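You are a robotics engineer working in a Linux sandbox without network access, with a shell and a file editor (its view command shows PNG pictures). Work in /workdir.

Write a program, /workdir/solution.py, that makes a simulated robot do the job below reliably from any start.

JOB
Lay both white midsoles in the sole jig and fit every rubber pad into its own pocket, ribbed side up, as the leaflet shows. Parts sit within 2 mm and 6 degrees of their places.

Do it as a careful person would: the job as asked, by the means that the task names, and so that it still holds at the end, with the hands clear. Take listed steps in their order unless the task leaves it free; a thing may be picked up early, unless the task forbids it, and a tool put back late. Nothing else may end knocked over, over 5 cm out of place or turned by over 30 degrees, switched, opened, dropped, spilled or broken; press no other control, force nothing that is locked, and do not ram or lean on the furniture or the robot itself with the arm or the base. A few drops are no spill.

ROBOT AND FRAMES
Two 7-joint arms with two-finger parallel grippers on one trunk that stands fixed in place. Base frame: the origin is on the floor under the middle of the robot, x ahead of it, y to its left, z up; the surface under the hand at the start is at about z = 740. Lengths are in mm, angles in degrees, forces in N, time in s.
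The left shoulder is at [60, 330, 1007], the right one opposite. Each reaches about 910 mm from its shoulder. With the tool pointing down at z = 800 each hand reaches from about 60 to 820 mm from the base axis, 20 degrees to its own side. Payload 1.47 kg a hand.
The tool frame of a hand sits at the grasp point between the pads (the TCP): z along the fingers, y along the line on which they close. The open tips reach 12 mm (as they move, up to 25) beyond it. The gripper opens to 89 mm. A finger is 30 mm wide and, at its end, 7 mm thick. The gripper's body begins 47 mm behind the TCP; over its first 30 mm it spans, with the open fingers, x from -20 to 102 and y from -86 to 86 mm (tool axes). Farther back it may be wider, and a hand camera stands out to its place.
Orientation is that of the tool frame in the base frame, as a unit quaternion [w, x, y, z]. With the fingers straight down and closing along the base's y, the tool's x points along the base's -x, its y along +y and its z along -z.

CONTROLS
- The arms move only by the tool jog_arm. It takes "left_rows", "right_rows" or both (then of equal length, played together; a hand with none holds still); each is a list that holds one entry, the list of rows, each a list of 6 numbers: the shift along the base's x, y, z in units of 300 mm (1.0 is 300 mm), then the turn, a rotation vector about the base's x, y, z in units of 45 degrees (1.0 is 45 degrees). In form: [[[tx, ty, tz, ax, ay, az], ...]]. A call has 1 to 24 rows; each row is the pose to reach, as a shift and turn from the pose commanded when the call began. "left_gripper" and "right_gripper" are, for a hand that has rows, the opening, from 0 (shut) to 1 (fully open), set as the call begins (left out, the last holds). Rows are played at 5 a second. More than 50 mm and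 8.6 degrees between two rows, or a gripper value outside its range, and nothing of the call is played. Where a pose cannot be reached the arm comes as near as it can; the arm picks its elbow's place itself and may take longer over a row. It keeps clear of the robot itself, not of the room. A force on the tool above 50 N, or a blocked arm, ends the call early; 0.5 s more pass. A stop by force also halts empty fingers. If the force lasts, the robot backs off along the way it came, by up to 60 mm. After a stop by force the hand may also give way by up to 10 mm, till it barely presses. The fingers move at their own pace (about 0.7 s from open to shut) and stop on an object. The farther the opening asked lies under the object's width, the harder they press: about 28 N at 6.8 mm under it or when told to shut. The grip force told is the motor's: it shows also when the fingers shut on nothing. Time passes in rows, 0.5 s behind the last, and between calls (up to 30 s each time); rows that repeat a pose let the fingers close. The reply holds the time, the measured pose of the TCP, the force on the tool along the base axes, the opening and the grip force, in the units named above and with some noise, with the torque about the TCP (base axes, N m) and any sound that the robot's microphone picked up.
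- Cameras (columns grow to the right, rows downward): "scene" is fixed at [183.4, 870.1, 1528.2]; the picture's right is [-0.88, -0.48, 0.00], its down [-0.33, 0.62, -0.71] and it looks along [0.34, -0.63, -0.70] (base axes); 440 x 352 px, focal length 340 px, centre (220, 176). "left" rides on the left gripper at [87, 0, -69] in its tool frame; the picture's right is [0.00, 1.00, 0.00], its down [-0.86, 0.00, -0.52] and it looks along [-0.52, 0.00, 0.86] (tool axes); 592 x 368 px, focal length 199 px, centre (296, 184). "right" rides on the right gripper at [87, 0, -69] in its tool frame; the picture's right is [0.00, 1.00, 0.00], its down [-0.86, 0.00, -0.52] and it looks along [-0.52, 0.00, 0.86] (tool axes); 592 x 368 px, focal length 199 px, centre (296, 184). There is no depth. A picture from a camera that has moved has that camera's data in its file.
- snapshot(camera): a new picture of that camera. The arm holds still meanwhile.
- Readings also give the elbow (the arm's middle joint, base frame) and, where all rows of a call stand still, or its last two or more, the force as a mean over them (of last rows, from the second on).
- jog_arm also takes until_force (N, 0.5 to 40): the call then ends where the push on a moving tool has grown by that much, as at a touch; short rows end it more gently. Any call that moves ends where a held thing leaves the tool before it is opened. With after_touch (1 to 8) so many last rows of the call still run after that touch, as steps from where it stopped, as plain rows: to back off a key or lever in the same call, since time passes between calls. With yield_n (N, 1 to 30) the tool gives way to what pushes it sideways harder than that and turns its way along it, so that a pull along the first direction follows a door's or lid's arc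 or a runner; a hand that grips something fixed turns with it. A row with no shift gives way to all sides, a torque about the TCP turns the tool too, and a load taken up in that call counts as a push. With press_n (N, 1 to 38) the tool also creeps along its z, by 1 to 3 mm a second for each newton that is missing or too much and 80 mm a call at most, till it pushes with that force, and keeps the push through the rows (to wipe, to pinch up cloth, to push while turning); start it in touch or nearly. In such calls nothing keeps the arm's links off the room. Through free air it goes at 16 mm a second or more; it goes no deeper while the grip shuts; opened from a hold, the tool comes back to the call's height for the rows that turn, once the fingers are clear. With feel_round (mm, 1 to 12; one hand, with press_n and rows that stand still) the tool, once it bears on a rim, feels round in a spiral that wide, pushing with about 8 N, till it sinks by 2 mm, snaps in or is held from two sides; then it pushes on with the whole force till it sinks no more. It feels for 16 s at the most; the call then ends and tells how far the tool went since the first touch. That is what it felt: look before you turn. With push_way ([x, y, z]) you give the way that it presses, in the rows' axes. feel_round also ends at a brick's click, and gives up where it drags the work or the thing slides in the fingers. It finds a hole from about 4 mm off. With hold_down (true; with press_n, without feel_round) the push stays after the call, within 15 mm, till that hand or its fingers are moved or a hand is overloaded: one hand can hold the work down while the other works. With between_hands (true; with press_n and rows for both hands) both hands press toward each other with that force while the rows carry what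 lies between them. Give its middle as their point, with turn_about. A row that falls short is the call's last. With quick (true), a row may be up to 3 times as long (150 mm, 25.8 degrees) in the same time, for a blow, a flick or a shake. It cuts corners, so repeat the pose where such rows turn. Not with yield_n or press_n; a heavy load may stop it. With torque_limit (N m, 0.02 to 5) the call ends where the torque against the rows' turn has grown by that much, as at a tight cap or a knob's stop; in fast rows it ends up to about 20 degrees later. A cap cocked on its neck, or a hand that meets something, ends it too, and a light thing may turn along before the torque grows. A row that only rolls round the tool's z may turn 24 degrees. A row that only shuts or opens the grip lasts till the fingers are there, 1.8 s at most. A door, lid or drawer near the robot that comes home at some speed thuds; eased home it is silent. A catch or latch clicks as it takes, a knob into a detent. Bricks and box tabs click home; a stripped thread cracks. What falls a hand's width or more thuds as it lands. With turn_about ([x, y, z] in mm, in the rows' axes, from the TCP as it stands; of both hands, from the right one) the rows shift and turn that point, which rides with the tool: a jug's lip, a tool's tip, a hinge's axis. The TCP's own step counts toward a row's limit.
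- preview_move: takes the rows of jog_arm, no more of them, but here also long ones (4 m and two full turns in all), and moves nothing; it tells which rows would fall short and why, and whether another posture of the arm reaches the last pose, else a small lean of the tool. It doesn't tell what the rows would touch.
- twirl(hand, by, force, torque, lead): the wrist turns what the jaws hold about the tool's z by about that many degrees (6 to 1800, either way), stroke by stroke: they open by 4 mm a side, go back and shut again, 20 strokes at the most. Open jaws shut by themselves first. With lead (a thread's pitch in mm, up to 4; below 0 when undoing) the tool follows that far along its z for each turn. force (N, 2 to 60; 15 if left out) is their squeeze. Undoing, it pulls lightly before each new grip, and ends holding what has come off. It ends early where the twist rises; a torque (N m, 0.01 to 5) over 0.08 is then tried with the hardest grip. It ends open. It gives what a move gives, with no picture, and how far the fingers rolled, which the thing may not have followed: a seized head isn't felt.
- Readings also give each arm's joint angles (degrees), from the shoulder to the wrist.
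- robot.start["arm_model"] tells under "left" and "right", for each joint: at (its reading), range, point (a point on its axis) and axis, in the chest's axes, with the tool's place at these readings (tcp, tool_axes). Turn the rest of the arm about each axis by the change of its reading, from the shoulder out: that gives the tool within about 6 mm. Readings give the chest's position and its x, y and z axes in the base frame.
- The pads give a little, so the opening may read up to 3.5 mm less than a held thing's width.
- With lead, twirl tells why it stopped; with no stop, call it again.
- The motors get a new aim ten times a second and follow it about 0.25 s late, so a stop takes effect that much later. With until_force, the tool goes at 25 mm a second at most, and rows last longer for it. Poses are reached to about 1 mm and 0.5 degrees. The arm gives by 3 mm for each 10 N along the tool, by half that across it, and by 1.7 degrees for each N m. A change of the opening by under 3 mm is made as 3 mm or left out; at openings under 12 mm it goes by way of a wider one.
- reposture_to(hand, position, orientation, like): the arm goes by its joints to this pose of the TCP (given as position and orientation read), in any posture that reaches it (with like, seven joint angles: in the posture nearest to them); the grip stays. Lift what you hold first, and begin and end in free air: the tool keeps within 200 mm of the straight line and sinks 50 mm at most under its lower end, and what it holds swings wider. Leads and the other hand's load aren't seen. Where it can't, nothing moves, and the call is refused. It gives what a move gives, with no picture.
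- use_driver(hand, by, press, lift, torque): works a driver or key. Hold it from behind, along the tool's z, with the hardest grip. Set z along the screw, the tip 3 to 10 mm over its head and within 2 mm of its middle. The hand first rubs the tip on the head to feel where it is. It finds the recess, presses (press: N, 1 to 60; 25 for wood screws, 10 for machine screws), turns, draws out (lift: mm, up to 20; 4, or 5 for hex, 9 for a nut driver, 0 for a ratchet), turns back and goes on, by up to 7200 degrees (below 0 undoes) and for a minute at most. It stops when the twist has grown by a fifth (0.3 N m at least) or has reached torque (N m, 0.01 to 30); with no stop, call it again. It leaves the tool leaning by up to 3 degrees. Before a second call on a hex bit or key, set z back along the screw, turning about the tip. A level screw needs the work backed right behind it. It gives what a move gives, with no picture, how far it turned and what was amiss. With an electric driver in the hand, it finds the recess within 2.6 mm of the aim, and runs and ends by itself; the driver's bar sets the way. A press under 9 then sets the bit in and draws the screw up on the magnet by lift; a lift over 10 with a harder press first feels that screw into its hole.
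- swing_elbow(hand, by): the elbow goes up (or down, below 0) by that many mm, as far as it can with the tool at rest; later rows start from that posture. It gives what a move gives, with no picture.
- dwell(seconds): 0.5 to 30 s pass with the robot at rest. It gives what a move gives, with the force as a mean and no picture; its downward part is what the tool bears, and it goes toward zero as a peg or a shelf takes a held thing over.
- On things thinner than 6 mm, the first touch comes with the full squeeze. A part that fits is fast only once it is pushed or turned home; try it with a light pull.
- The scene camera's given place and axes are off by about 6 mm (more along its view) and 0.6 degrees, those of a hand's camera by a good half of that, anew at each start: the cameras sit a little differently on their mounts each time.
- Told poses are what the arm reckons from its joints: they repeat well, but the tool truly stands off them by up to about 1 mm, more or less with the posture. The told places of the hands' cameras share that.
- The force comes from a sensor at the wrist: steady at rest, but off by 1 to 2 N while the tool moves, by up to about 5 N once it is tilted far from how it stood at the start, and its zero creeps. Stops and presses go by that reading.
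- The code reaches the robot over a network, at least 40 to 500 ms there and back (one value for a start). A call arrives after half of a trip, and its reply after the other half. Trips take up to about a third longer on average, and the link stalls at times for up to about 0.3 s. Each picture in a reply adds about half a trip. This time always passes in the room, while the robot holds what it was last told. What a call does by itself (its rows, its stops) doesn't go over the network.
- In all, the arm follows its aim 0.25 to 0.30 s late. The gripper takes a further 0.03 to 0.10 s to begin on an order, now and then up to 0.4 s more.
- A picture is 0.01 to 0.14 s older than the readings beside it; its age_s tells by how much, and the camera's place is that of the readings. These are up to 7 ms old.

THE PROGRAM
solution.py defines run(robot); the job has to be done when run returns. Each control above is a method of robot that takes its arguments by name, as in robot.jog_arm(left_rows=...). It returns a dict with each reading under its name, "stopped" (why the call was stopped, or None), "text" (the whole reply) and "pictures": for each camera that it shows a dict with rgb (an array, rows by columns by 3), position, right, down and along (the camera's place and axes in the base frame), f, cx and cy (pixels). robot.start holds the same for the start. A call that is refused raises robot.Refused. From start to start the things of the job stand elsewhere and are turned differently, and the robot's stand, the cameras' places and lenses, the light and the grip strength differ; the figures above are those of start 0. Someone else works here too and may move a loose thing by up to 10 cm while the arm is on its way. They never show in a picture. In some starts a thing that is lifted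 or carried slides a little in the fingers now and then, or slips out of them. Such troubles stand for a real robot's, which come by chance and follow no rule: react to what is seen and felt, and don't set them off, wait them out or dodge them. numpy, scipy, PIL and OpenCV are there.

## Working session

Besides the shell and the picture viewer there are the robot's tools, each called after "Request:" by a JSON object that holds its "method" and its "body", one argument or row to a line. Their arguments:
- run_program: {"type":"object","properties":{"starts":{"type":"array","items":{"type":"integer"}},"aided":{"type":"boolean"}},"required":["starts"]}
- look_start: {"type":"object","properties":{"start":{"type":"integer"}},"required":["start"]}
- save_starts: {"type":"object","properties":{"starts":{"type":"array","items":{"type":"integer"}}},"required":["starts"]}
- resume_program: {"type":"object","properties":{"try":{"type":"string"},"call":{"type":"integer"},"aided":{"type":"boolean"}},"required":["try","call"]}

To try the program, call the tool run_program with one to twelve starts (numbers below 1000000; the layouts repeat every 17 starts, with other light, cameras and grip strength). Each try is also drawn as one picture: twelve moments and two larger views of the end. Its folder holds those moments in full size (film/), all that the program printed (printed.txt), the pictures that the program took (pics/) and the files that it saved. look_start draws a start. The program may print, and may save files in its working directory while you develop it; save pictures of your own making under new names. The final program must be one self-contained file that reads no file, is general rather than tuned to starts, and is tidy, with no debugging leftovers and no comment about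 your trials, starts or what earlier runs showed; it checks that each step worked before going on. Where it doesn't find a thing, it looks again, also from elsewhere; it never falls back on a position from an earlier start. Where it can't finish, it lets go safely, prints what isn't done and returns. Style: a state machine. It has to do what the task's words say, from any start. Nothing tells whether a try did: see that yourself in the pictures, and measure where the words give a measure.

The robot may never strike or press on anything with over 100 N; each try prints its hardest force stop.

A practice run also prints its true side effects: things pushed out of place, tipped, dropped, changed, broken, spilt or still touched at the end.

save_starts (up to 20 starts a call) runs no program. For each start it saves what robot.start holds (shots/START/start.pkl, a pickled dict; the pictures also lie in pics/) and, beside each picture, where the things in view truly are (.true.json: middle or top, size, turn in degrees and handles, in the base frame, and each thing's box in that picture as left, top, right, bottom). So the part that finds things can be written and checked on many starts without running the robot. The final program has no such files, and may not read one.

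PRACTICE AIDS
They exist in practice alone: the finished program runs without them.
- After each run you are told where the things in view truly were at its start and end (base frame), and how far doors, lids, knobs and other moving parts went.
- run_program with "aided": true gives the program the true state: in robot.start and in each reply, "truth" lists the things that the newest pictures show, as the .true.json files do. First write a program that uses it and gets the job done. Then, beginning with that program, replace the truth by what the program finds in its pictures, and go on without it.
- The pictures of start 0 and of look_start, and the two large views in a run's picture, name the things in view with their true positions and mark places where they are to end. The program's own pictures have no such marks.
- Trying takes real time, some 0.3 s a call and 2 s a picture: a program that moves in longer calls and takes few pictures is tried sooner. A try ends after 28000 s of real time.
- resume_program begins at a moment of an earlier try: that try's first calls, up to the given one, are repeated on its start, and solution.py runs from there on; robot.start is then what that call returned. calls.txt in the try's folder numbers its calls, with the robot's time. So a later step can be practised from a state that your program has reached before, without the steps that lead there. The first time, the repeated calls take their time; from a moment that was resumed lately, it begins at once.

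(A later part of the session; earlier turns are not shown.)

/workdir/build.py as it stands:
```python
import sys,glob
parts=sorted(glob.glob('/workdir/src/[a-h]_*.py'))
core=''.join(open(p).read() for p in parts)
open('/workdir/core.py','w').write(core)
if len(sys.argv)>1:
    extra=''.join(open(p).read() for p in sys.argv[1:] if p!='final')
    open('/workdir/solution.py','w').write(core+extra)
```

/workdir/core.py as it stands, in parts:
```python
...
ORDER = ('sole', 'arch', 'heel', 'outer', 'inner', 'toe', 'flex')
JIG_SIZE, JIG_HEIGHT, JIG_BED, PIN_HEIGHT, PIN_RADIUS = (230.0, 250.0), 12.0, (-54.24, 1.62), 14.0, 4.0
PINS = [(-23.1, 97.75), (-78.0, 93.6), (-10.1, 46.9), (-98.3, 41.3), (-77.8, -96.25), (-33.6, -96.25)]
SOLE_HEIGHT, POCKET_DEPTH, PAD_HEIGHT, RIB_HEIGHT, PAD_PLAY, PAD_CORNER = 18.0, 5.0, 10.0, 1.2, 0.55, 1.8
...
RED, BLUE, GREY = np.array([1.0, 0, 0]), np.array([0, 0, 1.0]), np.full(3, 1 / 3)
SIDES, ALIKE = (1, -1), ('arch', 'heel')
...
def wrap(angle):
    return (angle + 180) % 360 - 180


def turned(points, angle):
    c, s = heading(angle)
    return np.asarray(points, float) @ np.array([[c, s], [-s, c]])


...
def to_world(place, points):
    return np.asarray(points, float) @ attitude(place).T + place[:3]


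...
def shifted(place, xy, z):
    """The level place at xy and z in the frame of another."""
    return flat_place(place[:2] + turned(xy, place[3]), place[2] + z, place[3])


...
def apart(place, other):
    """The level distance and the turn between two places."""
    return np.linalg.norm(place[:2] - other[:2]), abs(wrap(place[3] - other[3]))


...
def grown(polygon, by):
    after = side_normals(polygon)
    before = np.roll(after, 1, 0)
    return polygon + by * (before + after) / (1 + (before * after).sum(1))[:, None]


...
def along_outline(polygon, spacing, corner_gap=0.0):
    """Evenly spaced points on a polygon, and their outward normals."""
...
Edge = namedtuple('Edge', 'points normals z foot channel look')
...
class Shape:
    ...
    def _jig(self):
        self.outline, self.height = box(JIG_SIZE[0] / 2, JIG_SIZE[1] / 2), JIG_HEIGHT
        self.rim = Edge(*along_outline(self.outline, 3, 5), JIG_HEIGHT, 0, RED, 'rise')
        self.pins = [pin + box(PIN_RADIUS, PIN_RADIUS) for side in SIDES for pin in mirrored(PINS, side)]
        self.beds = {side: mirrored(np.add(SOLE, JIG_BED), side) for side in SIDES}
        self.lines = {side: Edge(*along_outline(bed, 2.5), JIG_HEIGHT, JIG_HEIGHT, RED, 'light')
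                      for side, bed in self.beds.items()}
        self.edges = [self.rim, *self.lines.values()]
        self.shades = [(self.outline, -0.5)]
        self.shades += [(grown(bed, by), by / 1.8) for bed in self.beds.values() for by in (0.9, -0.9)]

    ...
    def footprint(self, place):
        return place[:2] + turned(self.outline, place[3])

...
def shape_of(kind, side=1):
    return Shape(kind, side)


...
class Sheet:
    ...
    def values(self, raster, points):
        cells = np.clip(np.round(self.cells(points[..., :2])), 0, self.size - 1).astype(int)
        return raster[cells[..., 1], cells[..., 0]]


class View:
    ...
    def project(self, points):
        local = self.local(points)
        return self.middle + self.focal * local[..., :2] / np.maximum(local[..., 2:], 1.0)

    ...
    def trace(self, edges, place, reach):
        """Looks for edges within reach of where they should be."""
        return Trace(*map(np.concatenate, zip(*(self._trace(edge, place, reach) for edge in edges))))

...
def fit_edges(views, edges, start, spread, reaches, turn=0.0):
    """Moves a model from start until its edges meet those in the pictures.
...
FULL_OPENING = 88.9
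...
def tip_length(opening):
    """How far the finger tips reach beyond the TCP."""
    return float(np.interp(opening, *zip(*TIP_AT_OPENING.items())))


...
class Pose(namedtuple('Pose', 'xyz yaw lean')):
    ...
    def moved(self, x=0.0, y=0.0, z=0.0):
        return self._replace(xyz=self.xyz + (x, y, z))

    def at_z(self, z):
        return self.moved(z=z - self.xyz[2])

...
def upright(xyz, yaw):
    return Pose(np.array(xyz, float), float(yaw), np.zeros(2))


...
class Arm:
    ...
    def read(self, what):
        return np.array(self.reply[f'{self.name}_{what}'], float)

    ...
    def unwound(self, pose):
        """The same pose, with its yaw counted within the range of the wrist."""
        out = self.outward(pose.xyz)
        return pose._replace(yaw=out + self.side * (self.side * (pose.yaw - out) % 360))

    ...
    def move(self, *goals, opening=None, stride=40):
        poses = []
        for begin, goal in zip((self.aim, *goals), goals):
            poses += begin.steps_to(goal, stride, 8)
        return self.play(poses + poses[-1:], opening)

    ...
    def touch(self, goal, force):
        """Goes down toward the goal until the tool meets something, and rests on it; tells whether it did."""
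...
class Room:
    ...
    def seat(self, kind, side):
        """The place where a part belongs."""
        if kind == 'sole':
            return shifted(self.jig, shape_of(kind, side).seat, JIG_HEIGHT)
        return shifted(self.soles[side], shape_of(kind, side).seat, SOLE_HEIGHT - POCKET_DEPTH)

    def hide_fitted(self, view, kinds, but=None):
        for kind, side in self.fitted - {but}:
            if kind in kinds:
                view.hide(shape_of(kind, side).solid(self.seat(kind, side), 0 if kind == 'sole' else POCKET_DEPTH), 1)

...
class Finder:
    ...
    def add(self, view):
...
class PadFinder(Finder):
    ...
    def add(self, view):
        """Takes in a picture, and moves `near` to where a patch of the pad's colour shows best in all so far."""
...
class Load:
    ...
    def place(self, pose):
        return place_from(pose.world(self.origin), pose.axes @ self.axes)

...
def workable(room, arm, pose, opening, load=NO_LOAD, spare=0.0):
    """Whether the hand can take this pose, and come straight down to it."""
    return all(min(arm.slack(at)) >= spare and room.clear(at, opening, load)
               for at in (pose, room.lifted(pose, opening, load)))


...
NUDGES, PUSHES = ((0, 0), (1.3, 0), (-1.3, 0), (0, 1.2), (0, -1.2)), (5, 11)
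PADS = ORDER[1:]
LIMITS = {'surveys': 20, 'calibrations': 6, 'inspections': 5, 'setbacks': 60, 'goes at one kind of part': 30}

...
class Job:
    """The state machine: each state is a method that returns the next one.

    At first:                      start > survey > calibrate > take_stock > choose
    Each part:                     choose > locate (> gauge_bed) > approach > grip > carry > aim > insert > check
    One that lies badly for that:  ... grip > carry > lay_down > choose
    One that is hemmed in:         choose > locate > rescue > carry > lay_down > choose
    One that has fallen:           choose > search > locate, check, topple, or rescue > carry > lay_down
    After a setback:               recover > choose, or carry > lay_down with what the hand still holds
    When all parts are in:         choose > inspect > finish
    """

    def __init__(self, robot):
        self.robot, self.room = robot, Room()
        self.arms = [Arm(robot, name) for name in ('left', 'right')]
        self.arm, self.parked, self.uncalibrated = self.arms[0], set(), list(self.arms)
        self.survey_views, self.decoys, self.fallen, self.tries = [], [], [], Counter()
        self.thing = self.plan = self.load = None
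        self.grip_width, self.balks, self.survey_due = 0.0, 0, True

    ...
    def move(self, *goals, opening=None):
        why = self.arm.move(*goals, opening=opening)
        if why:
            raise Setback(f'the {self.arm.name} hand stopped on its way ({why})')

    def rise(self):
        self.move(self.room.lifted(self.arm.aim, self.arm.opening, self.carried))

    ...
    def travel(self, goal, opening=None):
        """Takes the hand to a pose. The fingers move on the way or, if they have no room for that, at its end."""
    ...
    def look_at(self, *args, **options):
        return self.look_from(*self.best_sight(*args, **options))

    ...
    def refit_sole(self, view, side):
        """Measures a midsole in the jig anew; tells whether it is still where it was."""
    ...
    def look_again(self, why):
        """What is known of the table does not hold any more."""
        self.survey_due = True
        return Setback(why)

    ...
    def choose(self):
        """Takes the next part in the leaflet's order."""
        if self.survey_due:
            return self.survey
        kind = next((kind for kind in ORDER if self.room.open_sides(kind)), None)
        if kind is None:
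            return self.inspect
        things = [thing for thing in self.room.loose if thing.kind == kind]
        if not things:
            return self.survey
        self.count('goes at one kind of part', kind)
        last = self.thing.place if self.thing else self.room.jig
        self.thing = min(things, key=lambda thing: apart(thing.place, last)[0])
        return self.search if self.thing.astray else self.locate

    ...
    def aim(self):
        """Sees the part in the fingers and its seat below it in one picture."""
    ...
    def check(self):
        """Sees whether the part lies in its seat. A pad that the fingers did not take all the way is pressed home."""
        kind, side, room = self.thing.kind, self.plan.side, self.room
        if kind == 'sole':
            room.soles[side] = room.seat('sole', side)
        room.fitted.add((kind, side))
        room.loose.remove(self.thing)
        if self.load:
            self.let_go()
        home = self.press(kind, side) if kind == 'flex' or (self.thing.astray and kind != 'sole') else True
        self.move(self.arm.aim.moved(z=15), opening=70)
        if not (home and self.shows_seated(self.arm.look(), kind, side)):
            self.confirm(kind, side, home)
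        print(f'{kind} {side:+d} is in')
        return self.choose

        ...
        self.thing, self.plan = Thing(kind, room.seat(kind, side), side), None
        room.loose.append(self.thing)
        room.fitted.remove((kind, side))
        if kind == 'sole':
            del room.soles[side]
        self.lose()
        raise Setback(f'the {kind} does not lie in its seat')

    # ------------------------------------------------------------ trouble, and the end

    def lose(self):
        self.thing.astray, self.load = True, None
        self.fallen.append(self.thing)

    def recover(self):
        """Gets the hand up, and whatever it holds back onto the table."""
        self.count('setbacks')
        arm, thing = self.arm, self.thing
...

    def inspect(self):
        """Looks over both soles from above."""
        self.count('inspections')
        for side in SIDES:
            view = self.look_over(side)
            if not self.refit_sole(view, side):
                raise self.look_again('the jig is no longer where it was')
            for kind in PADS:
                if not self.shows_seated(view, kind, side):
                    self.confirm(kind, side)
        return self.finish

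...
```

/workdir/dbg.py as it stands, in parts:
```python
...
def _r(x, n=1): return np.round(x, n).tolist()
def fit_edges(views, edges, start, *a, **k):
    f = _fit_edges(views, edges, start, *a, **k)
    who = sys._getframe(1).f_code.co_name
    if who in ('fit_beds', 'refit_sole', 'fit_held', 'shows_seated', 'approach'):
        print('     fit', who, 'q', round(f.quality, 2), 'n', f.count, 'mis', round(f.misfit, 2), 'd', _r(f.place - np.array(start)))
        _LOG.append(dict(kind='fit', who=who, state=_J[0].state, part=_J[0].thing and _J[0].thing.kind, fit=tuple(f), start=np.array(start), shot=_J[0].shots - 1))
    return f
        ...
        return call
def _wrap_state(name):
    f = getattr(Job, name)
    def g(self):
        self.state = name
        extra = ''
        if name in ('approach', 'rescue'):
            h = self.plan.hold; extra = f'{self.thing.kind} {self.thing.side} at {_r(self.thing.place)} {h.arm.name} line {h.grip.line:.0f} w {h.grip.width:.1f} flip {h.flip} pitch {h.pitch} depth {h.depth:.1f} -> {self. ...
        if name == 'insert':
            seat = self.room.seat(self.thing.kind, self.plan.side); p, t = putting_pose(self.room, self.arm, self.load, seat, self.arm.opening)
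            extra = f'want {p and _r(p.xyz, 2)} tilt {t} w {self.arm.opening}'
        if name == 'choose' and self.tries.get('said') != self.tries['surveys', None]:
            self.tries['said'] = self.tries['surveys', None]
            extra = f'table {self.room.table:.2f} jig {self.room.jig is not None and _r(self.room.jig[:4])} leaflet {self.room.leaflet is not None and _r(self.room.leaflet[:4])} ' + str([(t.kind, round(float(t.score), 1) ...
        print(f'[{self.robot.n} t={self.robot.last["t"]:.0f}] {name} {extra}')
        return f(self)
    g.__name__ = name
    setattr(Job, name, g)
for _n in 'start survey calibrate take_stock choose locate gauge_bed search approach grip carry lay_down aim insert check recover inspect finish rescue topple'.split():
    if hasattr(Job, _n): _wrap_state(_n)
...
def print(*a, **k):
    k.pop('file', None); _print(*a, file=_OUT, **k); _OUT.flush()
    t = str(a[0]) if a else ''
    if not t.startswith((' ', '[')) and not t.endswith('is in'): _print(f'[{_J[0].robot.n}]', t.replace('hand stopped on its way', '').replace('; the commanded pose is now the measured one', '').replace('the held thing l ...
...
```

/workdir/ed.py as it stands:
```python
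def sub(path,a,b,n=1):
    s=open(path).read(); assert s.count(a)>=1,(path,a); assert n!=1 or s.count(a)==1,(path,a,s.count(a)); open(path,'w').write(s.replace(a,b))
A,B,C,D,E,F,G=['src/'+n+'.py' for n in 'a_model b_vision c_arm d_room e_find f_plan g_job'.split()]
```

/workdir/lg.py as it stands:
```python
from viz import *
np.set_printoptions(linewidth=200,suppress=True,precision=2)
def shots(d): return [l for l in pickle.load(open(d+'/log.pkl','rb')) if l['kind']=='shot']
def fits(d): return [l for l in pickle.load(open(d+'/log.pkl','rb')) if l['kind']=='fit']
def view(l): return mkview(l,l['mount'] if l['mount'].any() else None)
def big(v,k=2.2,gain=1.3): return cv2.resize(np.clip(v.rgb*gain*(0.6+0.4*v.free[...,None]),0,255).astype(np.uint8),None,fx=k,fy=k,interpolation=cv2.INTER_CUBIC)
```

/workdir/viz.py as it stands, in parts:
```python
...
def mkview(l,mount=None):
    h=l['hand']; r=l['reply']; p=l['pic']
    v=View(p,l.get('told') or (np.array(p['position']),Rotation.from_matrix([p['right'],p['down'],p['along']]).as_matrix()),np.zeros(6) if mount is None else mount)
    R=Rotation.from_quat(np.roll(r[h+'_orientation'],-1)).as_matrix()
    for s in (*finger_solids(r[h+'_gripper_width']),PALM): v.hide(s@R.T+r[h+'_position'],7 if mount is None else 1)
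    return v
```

```bash
cd /workdir && sed -n '/approach sole/,/approach outer/p' runs/035_start113/full.txt | grep -v "STOPTEXT\|locate\|choose\|approach\|carry\|grip" | cut -c1-130 | head -75
```

```text
     touch [490.6, -237.3, 760.0] f [0.0, 0.3, 0.7] w 65.9 
     truth midsole off [-0.6, 0.2, -0.2] tilt 0 z [740.0, 758.0]
     fit fit_held q 0.86 n 474 mis 0.15 d [0.4, -0.1, -0.0, 0.0, -0.0, -0.0]
[68 t=151] aim 
     truth midsole off [-0.7, 0.2, 0.1] tilt 0 z [786.0, 804.0]
     fit fit_held q 0.99 n 479 mis 0.03 d [0.0, -0.0, -0.6, 0.0, 0.2, -0.0]
     fit fit_beds q 0.98 n 150 mis 0.04 d [-0.4, -0.3, -0.0, -0.0, 0.0, -0.0]
[69 t=151] insert want [575.8, -100.84, 781.25] tilt 0 w 54.4
     touch [575.6, -101.0, 780.8] f [-0.1, 0.2, 0.2] w 54.4 
[71 t=156] check 
     truth midsole off [83.4, 140.2, 11.8] tilt 0 z [752.0, 770.0]
     fit refit_sole q 0.99 n 549 mis 0.05 d [0.0, 0.4, -0.0, 0.4, 0.0, -0.0]
sole -1 is in
[77 t=163] gauge_bed 
     fit fit_beds q 1.0 n 196 mis 0.02 d [-0.8, 0.6, -0.0, -0.4, -0.0, 0.0]
     touch [494.6, 186.2, 759.8] f [-0.1, 0.2, 0.4] w 65.6 
     truth midsole off [0.5, 0.1, -0.2] tilt 0 z [740.0, 758.0]
     fit fit_held q 0.85 n 474 mis 0.15 d [0.5, -0.2, -0.0, -0.3, -0.0, 0.0]
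[90 t=189] aim 
     truth midsole off [-0.4, 0.7, -0.1] tilt 0 z [785.0, 804.0]
     fit fit_held q 0.96 n 475 mis 0.03 d [0.0, -0.0, -0.7, -0.1, 0.2, -0.0]
     fit refit_sole q 1.0 n 490 mis 0.03 d [-1.1, 0.3, -0.0, -0.4, -0.0, 0.0]
[91 t=189] insert want [574.78, 20.38, 780.99] tilt 0 w 54.4
     touch [575.5, 20.0, 780.4] f [-0.4, -0.2, 0.1] w 54.4 
[93 t=195] check 
     truth midsole off [81.5, -166.9, 11.8] tilt 0 z [752.0, 770.0]
     fit refit_sole q 0.93 n 553 mis 0.08 d [0.5, -0.1, -0.0, 0.3, -0.0, 0.0]
sole +1 is in
     touch [704.2, 131.1, 761.7] f [-0.2, -0.1, 0.5] w 56.0 
     truth arch plate off [0.2, 1.3, -0.2] tilt 0 z [740.0, 750.0]
     fit fit_held q 0.98 n 103 mis 0.06 d [0.2, 0.2, -0.0, -0.0, -0.0, -0.0]
      swing_elbow [2.9, 45.1, 22.7, 69.7, -17.1, 68.5, -97.6] 219.3
[111 t=222] aim 
     truth arch plate off [-0.5, 1.2, -0.3] tilt 0 z [786.0, 797.0]
     fit fit_held q 0.98 n 103 mis 0.06 d [-0.0, 0.1, -0.0, -0.0, -0.0, -0.0]
     fit refit_sole q 0.95 n 454 mis 0.07 d [-0.4, -0.6, -0.0, -0.2, -0.0, 0.0]
[112 t=222] insert want [573.24, 18.69, 794.7] tilt 0 w 42.4
     touch [573.4, 18.5, 798.0] f [-0.3, 0.1, -0.2] w 42.4 
     touch [573.5, 18.1, 793.9] f [-2.8, 1.6, 9.7] w 42.4 NONE
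[116 t=228] check 
     truth arch plate off [-131.8, -110.7, 24.8] tilt 0 z [765.0, 775.0]
     fit refit_sole q 0.95 n 459 mis 0.07 d [-0.4, -0.3, -0.0, 0.1, -0.0, -0.0]
     fit shows_seated q 0.99 n 171 mis 0.02 d [-0.0, -0.4, -0.0, -0.2, -0.0, -0.0]
arch +1 is in
     touch [470.2, -331.1, 762.0] f [-0.2, 0.2, 0.9] w 56.0 
     truth arch plate off [-0.2, 0.0, -0.2] tilt 0 z [740.0, 750.0]
     fit fit_held q 0.99 n 104 mis 0.05 d [-0.0, -0.2, -0.0, 0.0, -0.0, -0.0]
[134 t=260] aim 
     truth arch plate off [-1.2, 0.3, -0.2] tilt 1 z [786.0, 797.0]
     fit fit_held q 0.99 n 104 mis 0.05 d [-0.0, 0.1, -0.0, 0.0, -0.0, -0.0]
     fit refit_sole q 0.98 n 456 mis 0.05 d [1.0, 0.2, -0.0, 0.5, -0.0, 0.0]
[135 t=260] insert want [574.08, -99.96, 795.69] tilt 0 w 42.4
     touch [574.7, -99.7, 795.7] f [0.1, 0.4, 0.7] w 42.4 
[137 t=264] check 
     truth arch plate off [103.8, 231.0, 24.8] tilt 0 z [765.0, 775.0]
     fit refit_sole q 0.99 n 461 mis 0.04 d [0.2, -0.1, -0.0, -0.0, 0.0, -0.0]
     fit shows_seated q 1.0 n 171 mis 0.02 d [0.4, 0.6, 0.0, 0.5, 0.0, 0.0]
arch -1 is in
     touch [506.1, -414.9, 762.2] f [-0.2, 0.5, 0.4] w 57.6 
     truth heel pad off [-1.6, 0.7, -0.2] tilt 0 z [740.0, 750.0]
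     fit fit_held q 0.9 n 116 mis 0.13 d [-0.0, -0.0, -0.0, 0.0, -0.0, -0.0]
[152 t=290] aim 
     truth heel pad off [-0.3, -1.3, -0.7] tilt 0 z [785.0, 795.0]
     fit fit_held q 0.83 n 116 mis 0.17 d [0.0, 0.0, -0.0, 0.0, -0.0, 0.0]
     fit refit_sole q 0.98 n 425 mis 0.04 d [-0.9, 0.5, -0.0, -0.1, -0.0, 0.0]
[153 t=290] insert want [516.55, -96.51, 794.62] tilt 0 w 44.0
     touch [516.9, -96.4, 795.0] f [-0.2, 0.1, 0.7] w 44.0 
[155 t=293] check 
     truth heel pad off [9.4, 317.7, 24.8] tilt 0 z [765.0, 775.0]
     fit refit_sole q 0.99 n 395 mis 0.02 d [0.3, 0.0, 0.0, 0.0, -0.0, 0.0]
     fit shows_seated q 1.0 n 194 mis 0.03 d [0.2, 0.3, -0.0, -0.1, -0.0, -0.0]
heel -1 is in
[161 t=299] recover 
[162 t=301] survey 
      swing_elbow [11.8, -34.7, -23.4, 133.9, -13.5, 78.9, -141.5] 324.0
```

```bash
cd /workdir && cat viz.py | head -30; cat > t64.py <<'E'
# rim-only fit of the jig against its lines, on the pictures of the empty jig
from lg import *
import glob,sys
R=[]
for d in sorted(sum([glob.glob(f'runs/{p}_*') for p in sys.argv[1:]],[])):
    S=shots(d); mounts={l['hand']:l['mount'] for l in S}; J=[l for l in S if l['state']=='locate'][0]['jig']
    for l in [l for l in S if l['state']=='calibrate'][-8:]:
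        v=mkview(l,mounts[l['hand']]); sh=shape_of('jig')
        a=fit_edges([v],list(sh.lines.values()),J,(3,3,0,2,0,0),(4,2,1.5))
        b=fit_edges([v],[sh.rim],J,(3,3,0,2,0,0),(4,2,1.5)); c=fit_edges([v],[sh.rim],J,(3,3,1,2,0,0),(4,2,1.5))
        if a.quality>0.8: R.append([*turned(b.place[:2]-a.place[:2],-J[3]),b.place[3]-a.place[3],b.quality,b.count,*turned(c.place[:2]-a.place[:2],-J[3]),c.place[2]-J[2]])
R=np.array(R); print(len(R)); print(R.mean(0)); print(R.std(0)); print(R.min(0)); print(R.max(0))
E
python t64.py 035 037
```

```text
from core import *
import dev
def overlay(v,edges,place,reach=2.2,k=5,half=55,gain=1.5):
    c=np.round(v.project(to_world(place,[[0,0,5]]))[0]).astype(int)
    M=np.array([[k,0,-(c[0]-half)*k],[0,k,-(c[1]-half)*k]],float)
    im=cv2.warpAffine(np.clip(v.rgb*gain*(0.6+0.4*v.free[...,None]),0,255).astype(np.uint8),M,(2*half*k,2*half*k),flags=cv2.INTER_CUBIC)
    for e in edges:
        pts,pix,ac,w,*_=v.trace([e],place,reach)
        for a,b,ww in zip(v.project(to_world(place,pts)),pix,w):
            A=tuple(np.round(M@[*a,1]).astype(int).tolist());B=tuple(np.round(M@[*b,1]).astype(int).tolist())
            cv2.line(im,A,B,(255,255,0) if ww>.3 else (255,0,255),1); cv2.circle(im,A,1,(0,255,0),-1)
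    return im
import pickle,glob
REC=['runs/010_start1']+sorted(glob.glob('runs/011_start*'),key=lambda s:int(s.split('start')[1]))
def load(d): return pickle.load(open(d+'/log.pkl','rb'))
def mkview(l,mount=None):
    h=l['hand']; r=l['reply']; p=l['pic']
    v=View(p,l.get('told') or (np.array(p['position']),Rotation.from_matrix([p['right'],p['down'],p['along']]).as_matrix()),np.zeros(6) if mount is None else mount)
    R=Rotation.from_quat(np.roll(r[h+'_orientation'],-1)).as_matrix()
    for s in (*finger_solids(r[h+'_gripper_width']),PALM): v.hide(s@R.T+r[h+'_position'],7 if mount is None else 1)
    return v
112
[  0.17  -0.28   0.01   0.98 221.52   0.16  -0.3   -1.01]
[ 0.46  0.39  0.08  0.05 19.27  0.43  0.33  0.24]
[ -0.48  -0.91  -0.21   0.7  159.    -0.42  -0.86  -1.72]
[  3.98   2.38   0.35   1.   280.     3.98   2.01  -0.28]
```

```bash
cd /workdir && cat > t65.py <<'E'
from lg import *
import glob,sys
A=[]
for d in sorted(sum([glob.glob(f'runs/{p}_*') for p in sys.argv[1:]],[])):
    S=shots(d); mounts={l['hand']:l['mount'] for l in S}; J=[l for l in S if l['state']=='locate'][0]['jig']; R=[]
    for l in [l for l in S if l['state']=='calibrate'][-8:]:
        v=mkview(l,mounts[l['hand']]); sh=shape_of('jig')
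        a=fit_edges([v],list(sh.lines.values()),J,(3,3,0.5,2,0,0),(4,2,1.5))
        if a.quality<0.8 or apart(a.place,J)[0]>2.5: continue
        t=v.trace([sh.rim],a.place,2.0); gap=-((v.project(to_world(a.place,t.points))-t.pixels)*t.across).sum(1)/t.scale
        P=t.points; row=[]
        for m in (P[:,0]<-114.9,P[:,0]>114.9,P[:,1]<-124.9,P[:,1]>124.9):
            m=m&(t.weight>0.3)&(P[:,2]>5); row.append(np.median(gap[m]) if m.sum()>15 else np.nan)
        R.append(row)
    if R: R=np.array(R); A.append(np.nanmean(R,0)); print(d[5:],len(R),np.nanmean(R,0),np.nanstd(R,0))
A=np.array(A); print(A.mean(0),A.std(0)); c=np.c_[(A[:,1]-A[:,0])/2,(A[:,3]-A[:,2])/2]; print(c.mean(0),c.std(0))
E
python t65.py 035 037 031 032 2>&1 | grep -v Warn | tail -32
```

```text
031_start29 8 [-0.96 -0.75 -0.68 -1.3 ] [0.17 0.26 0.08 0.19]
031_start30 8 [-0.87 -0.93 -0.62 -0.6 ] [0.21 0.23 0.1  0.6 ]
031_start31 8 [-0.86 -0.83 -0.57 -1.28] [0.23 0.29 0.13 0.21]
031_start32 8 [-0.91 -0.65 -0.65 -1.25] [0.18 0.48 0.15 0.13]
031_start33 8 [-0.91 -0.79 -0.63 -1.21] [0.2  0.28 0.12 0.14]
032_start34 8 [-0.99 -0.85 -0.57 -0.67] [0.28 0.25 0.1  0.64]
032_start35 8 [-0.83 -1.   -0.68 -0.77] [0.32 0.15 0.06 0.56]
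032_start36 8 [-0.94 -0.79 -0.6  -1.25] [0.18 0.25 0.1  0.1 ]
032_start37 8 [-0.95 -0.82 -0.57 -1.32] [0.22 0.29 0.14 0.18]
035_start106 8 [-1.01 -0.66 -0.63 -1.25] [0.17 0.25 0.09 0.1 ]
035_start107 8 [-0.96 -0.58 -0.59 -1.33] [0.11 0.21 0.13 0.07]
035_start108 8 [-0.81 -0.85 -0.58 -1.31] [0.23 0.23 0.05 0.15]
035_start109 8 [-0.95 -0.87 -0.68 -1.22] [0.15 0.23 0.06 0.07]
035_start110 8 [-1.1  -0.21 -0.94 -1.14] [0.11 0.49 0.12 0.4 ]
035_start111 8 [-0.96 -0.68 -0.61 -1.21] [0.17 0.24 0.21 0.11]
035_start112 8 [-0.93 -0.29 -0.58 -1.33] [0.17 0.8  0.2  0.16]
035_start113 8 [-0.93 -0.78 -0.63 -1.19] [0.19 0.27 0.08 0.13]
035_start114 8 [-1.01 -0.78 -0.59 -1.37] [0.18 0.27 0.12 0.18]
035_start115 8 [-0.96 -0.85 -0.68 -1.15] [0.17 0.21 0.1  0.15]
035_start116 8 [-0.98 -0.93 -0.58 -1.29] [0.18 0.24 0.1  0.13]
037_start117 8 [-0.89 -0.76 -0.72 -1.15] [0.16 0.47 0.08 0.09]
037_start118 8 [-1.03 -0.69 -0.67 -1.3 ] [0.16 0.3  0.08 0.09]
037_start119 8 [-0.85 -0.8  -0.61 -1.23] [0.17 0.33 0.12 0.16]
[-0.94 -0.74 -0.64 -1.18] [0.07 0.18 0.08 0.2 ]
[ 0.1  -0.27] [0.11 0.11]
```

```bash
cd /workdir && python - <<'E'
from ed import *
sub(A,'''        self.rim = Edge(*along_outline(self.outline, 3, 5), JIG_HEIGHT, 0, RED, 'rise')
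''','''        self.rim = Edge(*along_outline(grown(self.outline, -JIG_BEVEL), 3, 5), JIG_HEIGHT, 0, RED, 'rise')
''')
sub(A,'''JIG_SIZE, JIG_HEIGHT, JIG_BED, PIN_HEIGHT, PIN_RADIUS = (230.0, 250.0), 12.0, (-54.24, 1.62), 14.0, 4.0
''','''JIG_SIZE, JIG_HEIGHT, JIG_BEVEL, JIG_BED, PIN_HEIGHT, PIN_RADIUS = (230.0, 250.0), 12.0, 0.8, (-54.24, 1.62), 14.0, 4.0
''')
sub(G,'''PADS = ORDER[1:]
''','''CREEP_ALLOWED, SLIDES = 0.6, 4
PADS = ORDER[1:]
''')
sub(G,'''    When all parts are in:         choose > inspect > finish
''','''    When all parts are in:         choose > gauge_sole (> centre > gauge_sole) > choose > inspect > finish
''')
sub(G,'''        self.survey_views, self.decoys, self.fallen, self.tries = [], [], [], Counter()
''','''        self.survey_views, self.decoys, self.fallen, self.uncentred, self.tries = [], [], [], set(), Counter()
''')
sub(G,'''        if kind is None:
            return self.inspect
''','''        if kind is None:
            return self.gauge_sole if self.uncentred else self.inspect
''')
sub(G,'''        room.loose.remove(self.thing)
        if self.load:
''','''        room.loose.remove(self.thing)
        self.uncentred.add(side)
        if self.load:
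''')
sub(G,'''    # ------------------------------------------------------------ trouble, and the end
''','''    # ------------------------------------------------------------ trouble
''')
sub(G,'''    def inspect(self):
''','''    # ------------------------------------------------------------ the end

    def gauge_sole(self):
        """Measures a midsole against the jig's rim, since it creeps between the pins while pads are pushed in."""
        room, side = self.room, max(self.uncentred)
        self.tries['gaugings', side] += 1
        if self.tries['gaugings', side] <= SLIDES:
            top, inward = room.soles[side][:3] + (0, 0, SOLE_HEIGHT), room.jig[3] + 90 * (1 - side)
            view = self.look_at(top, 230, 25, about_yaw=inward, leeway=16)
            in_view = self.refit_sole(view, side)
            room.hide_fitted(view, ORDER)
            fit = fit_edges([view], [shape_of('jig').rim], room.jig, (3, 3, 0, 2, 0, 0), (4, 2, 1.5))
            if not in_view or fit.quality < 0.6:
                raise self.look_again('the jig is no longer where it was')
            room.jig, footprint = fit.place, shape_of('sole', side).footprint
            creep = np.linalg.norm(footprint(room.soles[side]) - footprint(room.seat('sole', side)), axis=1).max()
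            if creep > CREEP_ALLOWED:
                return self.centre
        self.uncentred.remove(side)
        return self.choose

    def centre(self):
        """Rests the open finger tips on the heel and ball pads, and slides the midsole to the middle of its bed."""
        room, arm, side = self.room, self.arm, max(self.uncentred)
        height = SOLE_HEIGHT - POCKET_DEPTH + PAD_HEIGHT + tip_length(FULL_OPENING)
        begin, end = (arm.unwound(upright(shifted(place, (0, -14), height)[:3], place[3] + 90 * (1 - side)))
                      for place in (room.soles[side], room.seat('sole', side)))
        if workable(room, arm, begin, FULL_OPENING):
            self.travel(begin.moved(z=6), FULL_OPENING)
            if arm.touch(begin.moved(z=-6), 2) and abs(arm.aim.xyz[2] - begin.xyz[2]) < 3:
                pressed = arm.aim.xyz[2] - 2
                arm.move(arm.aim.at_z(pressed), end.at_z(pressed), end.at_z(pressed + 4), stride=0.6)
            self.rise()
        return self.gauge_sole

    def inspect(self):
''')
s=open('dbg.py').read()
s=s.replace("finish rescue topple'","finish rescue topple gauge_sole centre'").replace("'shows_seated', 'approach')","'shows_seated', 'approach', 'gauge_sole')")
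s=s.replace("        if name == 'choose' and","""        if name in ('centre', 'choose') and _PREV[0] == 'gauge_sole':
            r = self.room; extra = 'CREEP ' + str([(sd, _r(np.r_[turned(r.soles[sd][:2] - r.seat('sole', sd)[:2], -r.jig[3]), wrap(r.soles[sd][3] - r.jig[3])], 2)) for sd in SIDES]) + self.arm.name + str(_r(self.arm.aim.lean, 0))
        _PREV[0] = name
        if name == 'choose' and""").replace("def _wrap_state(name):","_PREV = [None]\ndef _wrap_state(name):")
open('dbg.py','w').write(s)
E
cat res.py; grep -n "inspect" runs/037_start11[789]/full.txt runs/035_start11[03]/full.txt
```

```text
# usage: res.py run call [python statements run on job j] -> solution.py that resumes the job at 'choose'
import sys,pickle,base64,subprocess
from lg import *
d,call=sys.argv[1],int(sys.argv[2]); L=[l for l in shots('runs/'+d) if l['call']<=call]; l=L[-1]
S={k:l[k] for k in ('table','jig','soles','fitted','leaflet','loose','lookalikes')}; S['hand']=l['hand']; S['arms']={}
for h in ('left','right'):
    m=[x for x in L if x['hand']==h][-1]; r=m['reply']; R=Rotation.from_quat(np.roll(r[h+'_orientation'],-1)).as_matrix()
    S['arms'][h]=(m['mount'],(m['told'][0]-r[h+'_position'])@R,m['told'][1]@R)
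subprocess.run(['python','build.py','dbg.py',*sys.argv[4:]])
open('solution.py','a').write(f'''
import base64
def _make(spy):
    S=pickle.loads(base64.b64decode({base64.b64encode(pickle.dumps(S))!r}))
    spy.start=dict(spy.start); spy.start['pictures']={{h:dict(position=np.zeros(3),right=[1,0,0],down=[0,1,0],along=[0,0,1]) for h in ('left','right')}}
    j=Job(spy); room=j.room; j.uncalibrated=[]; j.survey_due=False
    for a in j.arms:
        a.mount,a.eye,a.lens=S['arms'][a.name]; a.aim=a.unwound(a.pose); a.home=a.unwound(upright((430,170*a.side,1050),0))
        if a.name==S['hand']: j.arm=a
    for k in ('table','jig','soles','fitted','leaflet'): setattr(room,k,S[k])
    room.middle=room.jig; room.lookalikes=[Thing(k,p) for k,p in S['lookalikes']]
    for k,s,p,me in S['loose']:
        t=Thing(k,p,s); room.loose.append(t)
        if me: j.thing=t
    j.start=j.choose
    {sys.argv[3] if len(sys.argv)>3 else ''}
    return j
''')
runs/037_start117/full.txt:446:[547 t=1286] inspect 
runs/037_start118/full.txt:474:[575 t=1288] inspect 
runs/037_start119/full.txt:496:[605 t=1477] inspect 
runs/035_start110/full.txt:346:[417 t=849] inspect 
runs/035_start113/full.txt:352:[428 t=803] inspect 
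```

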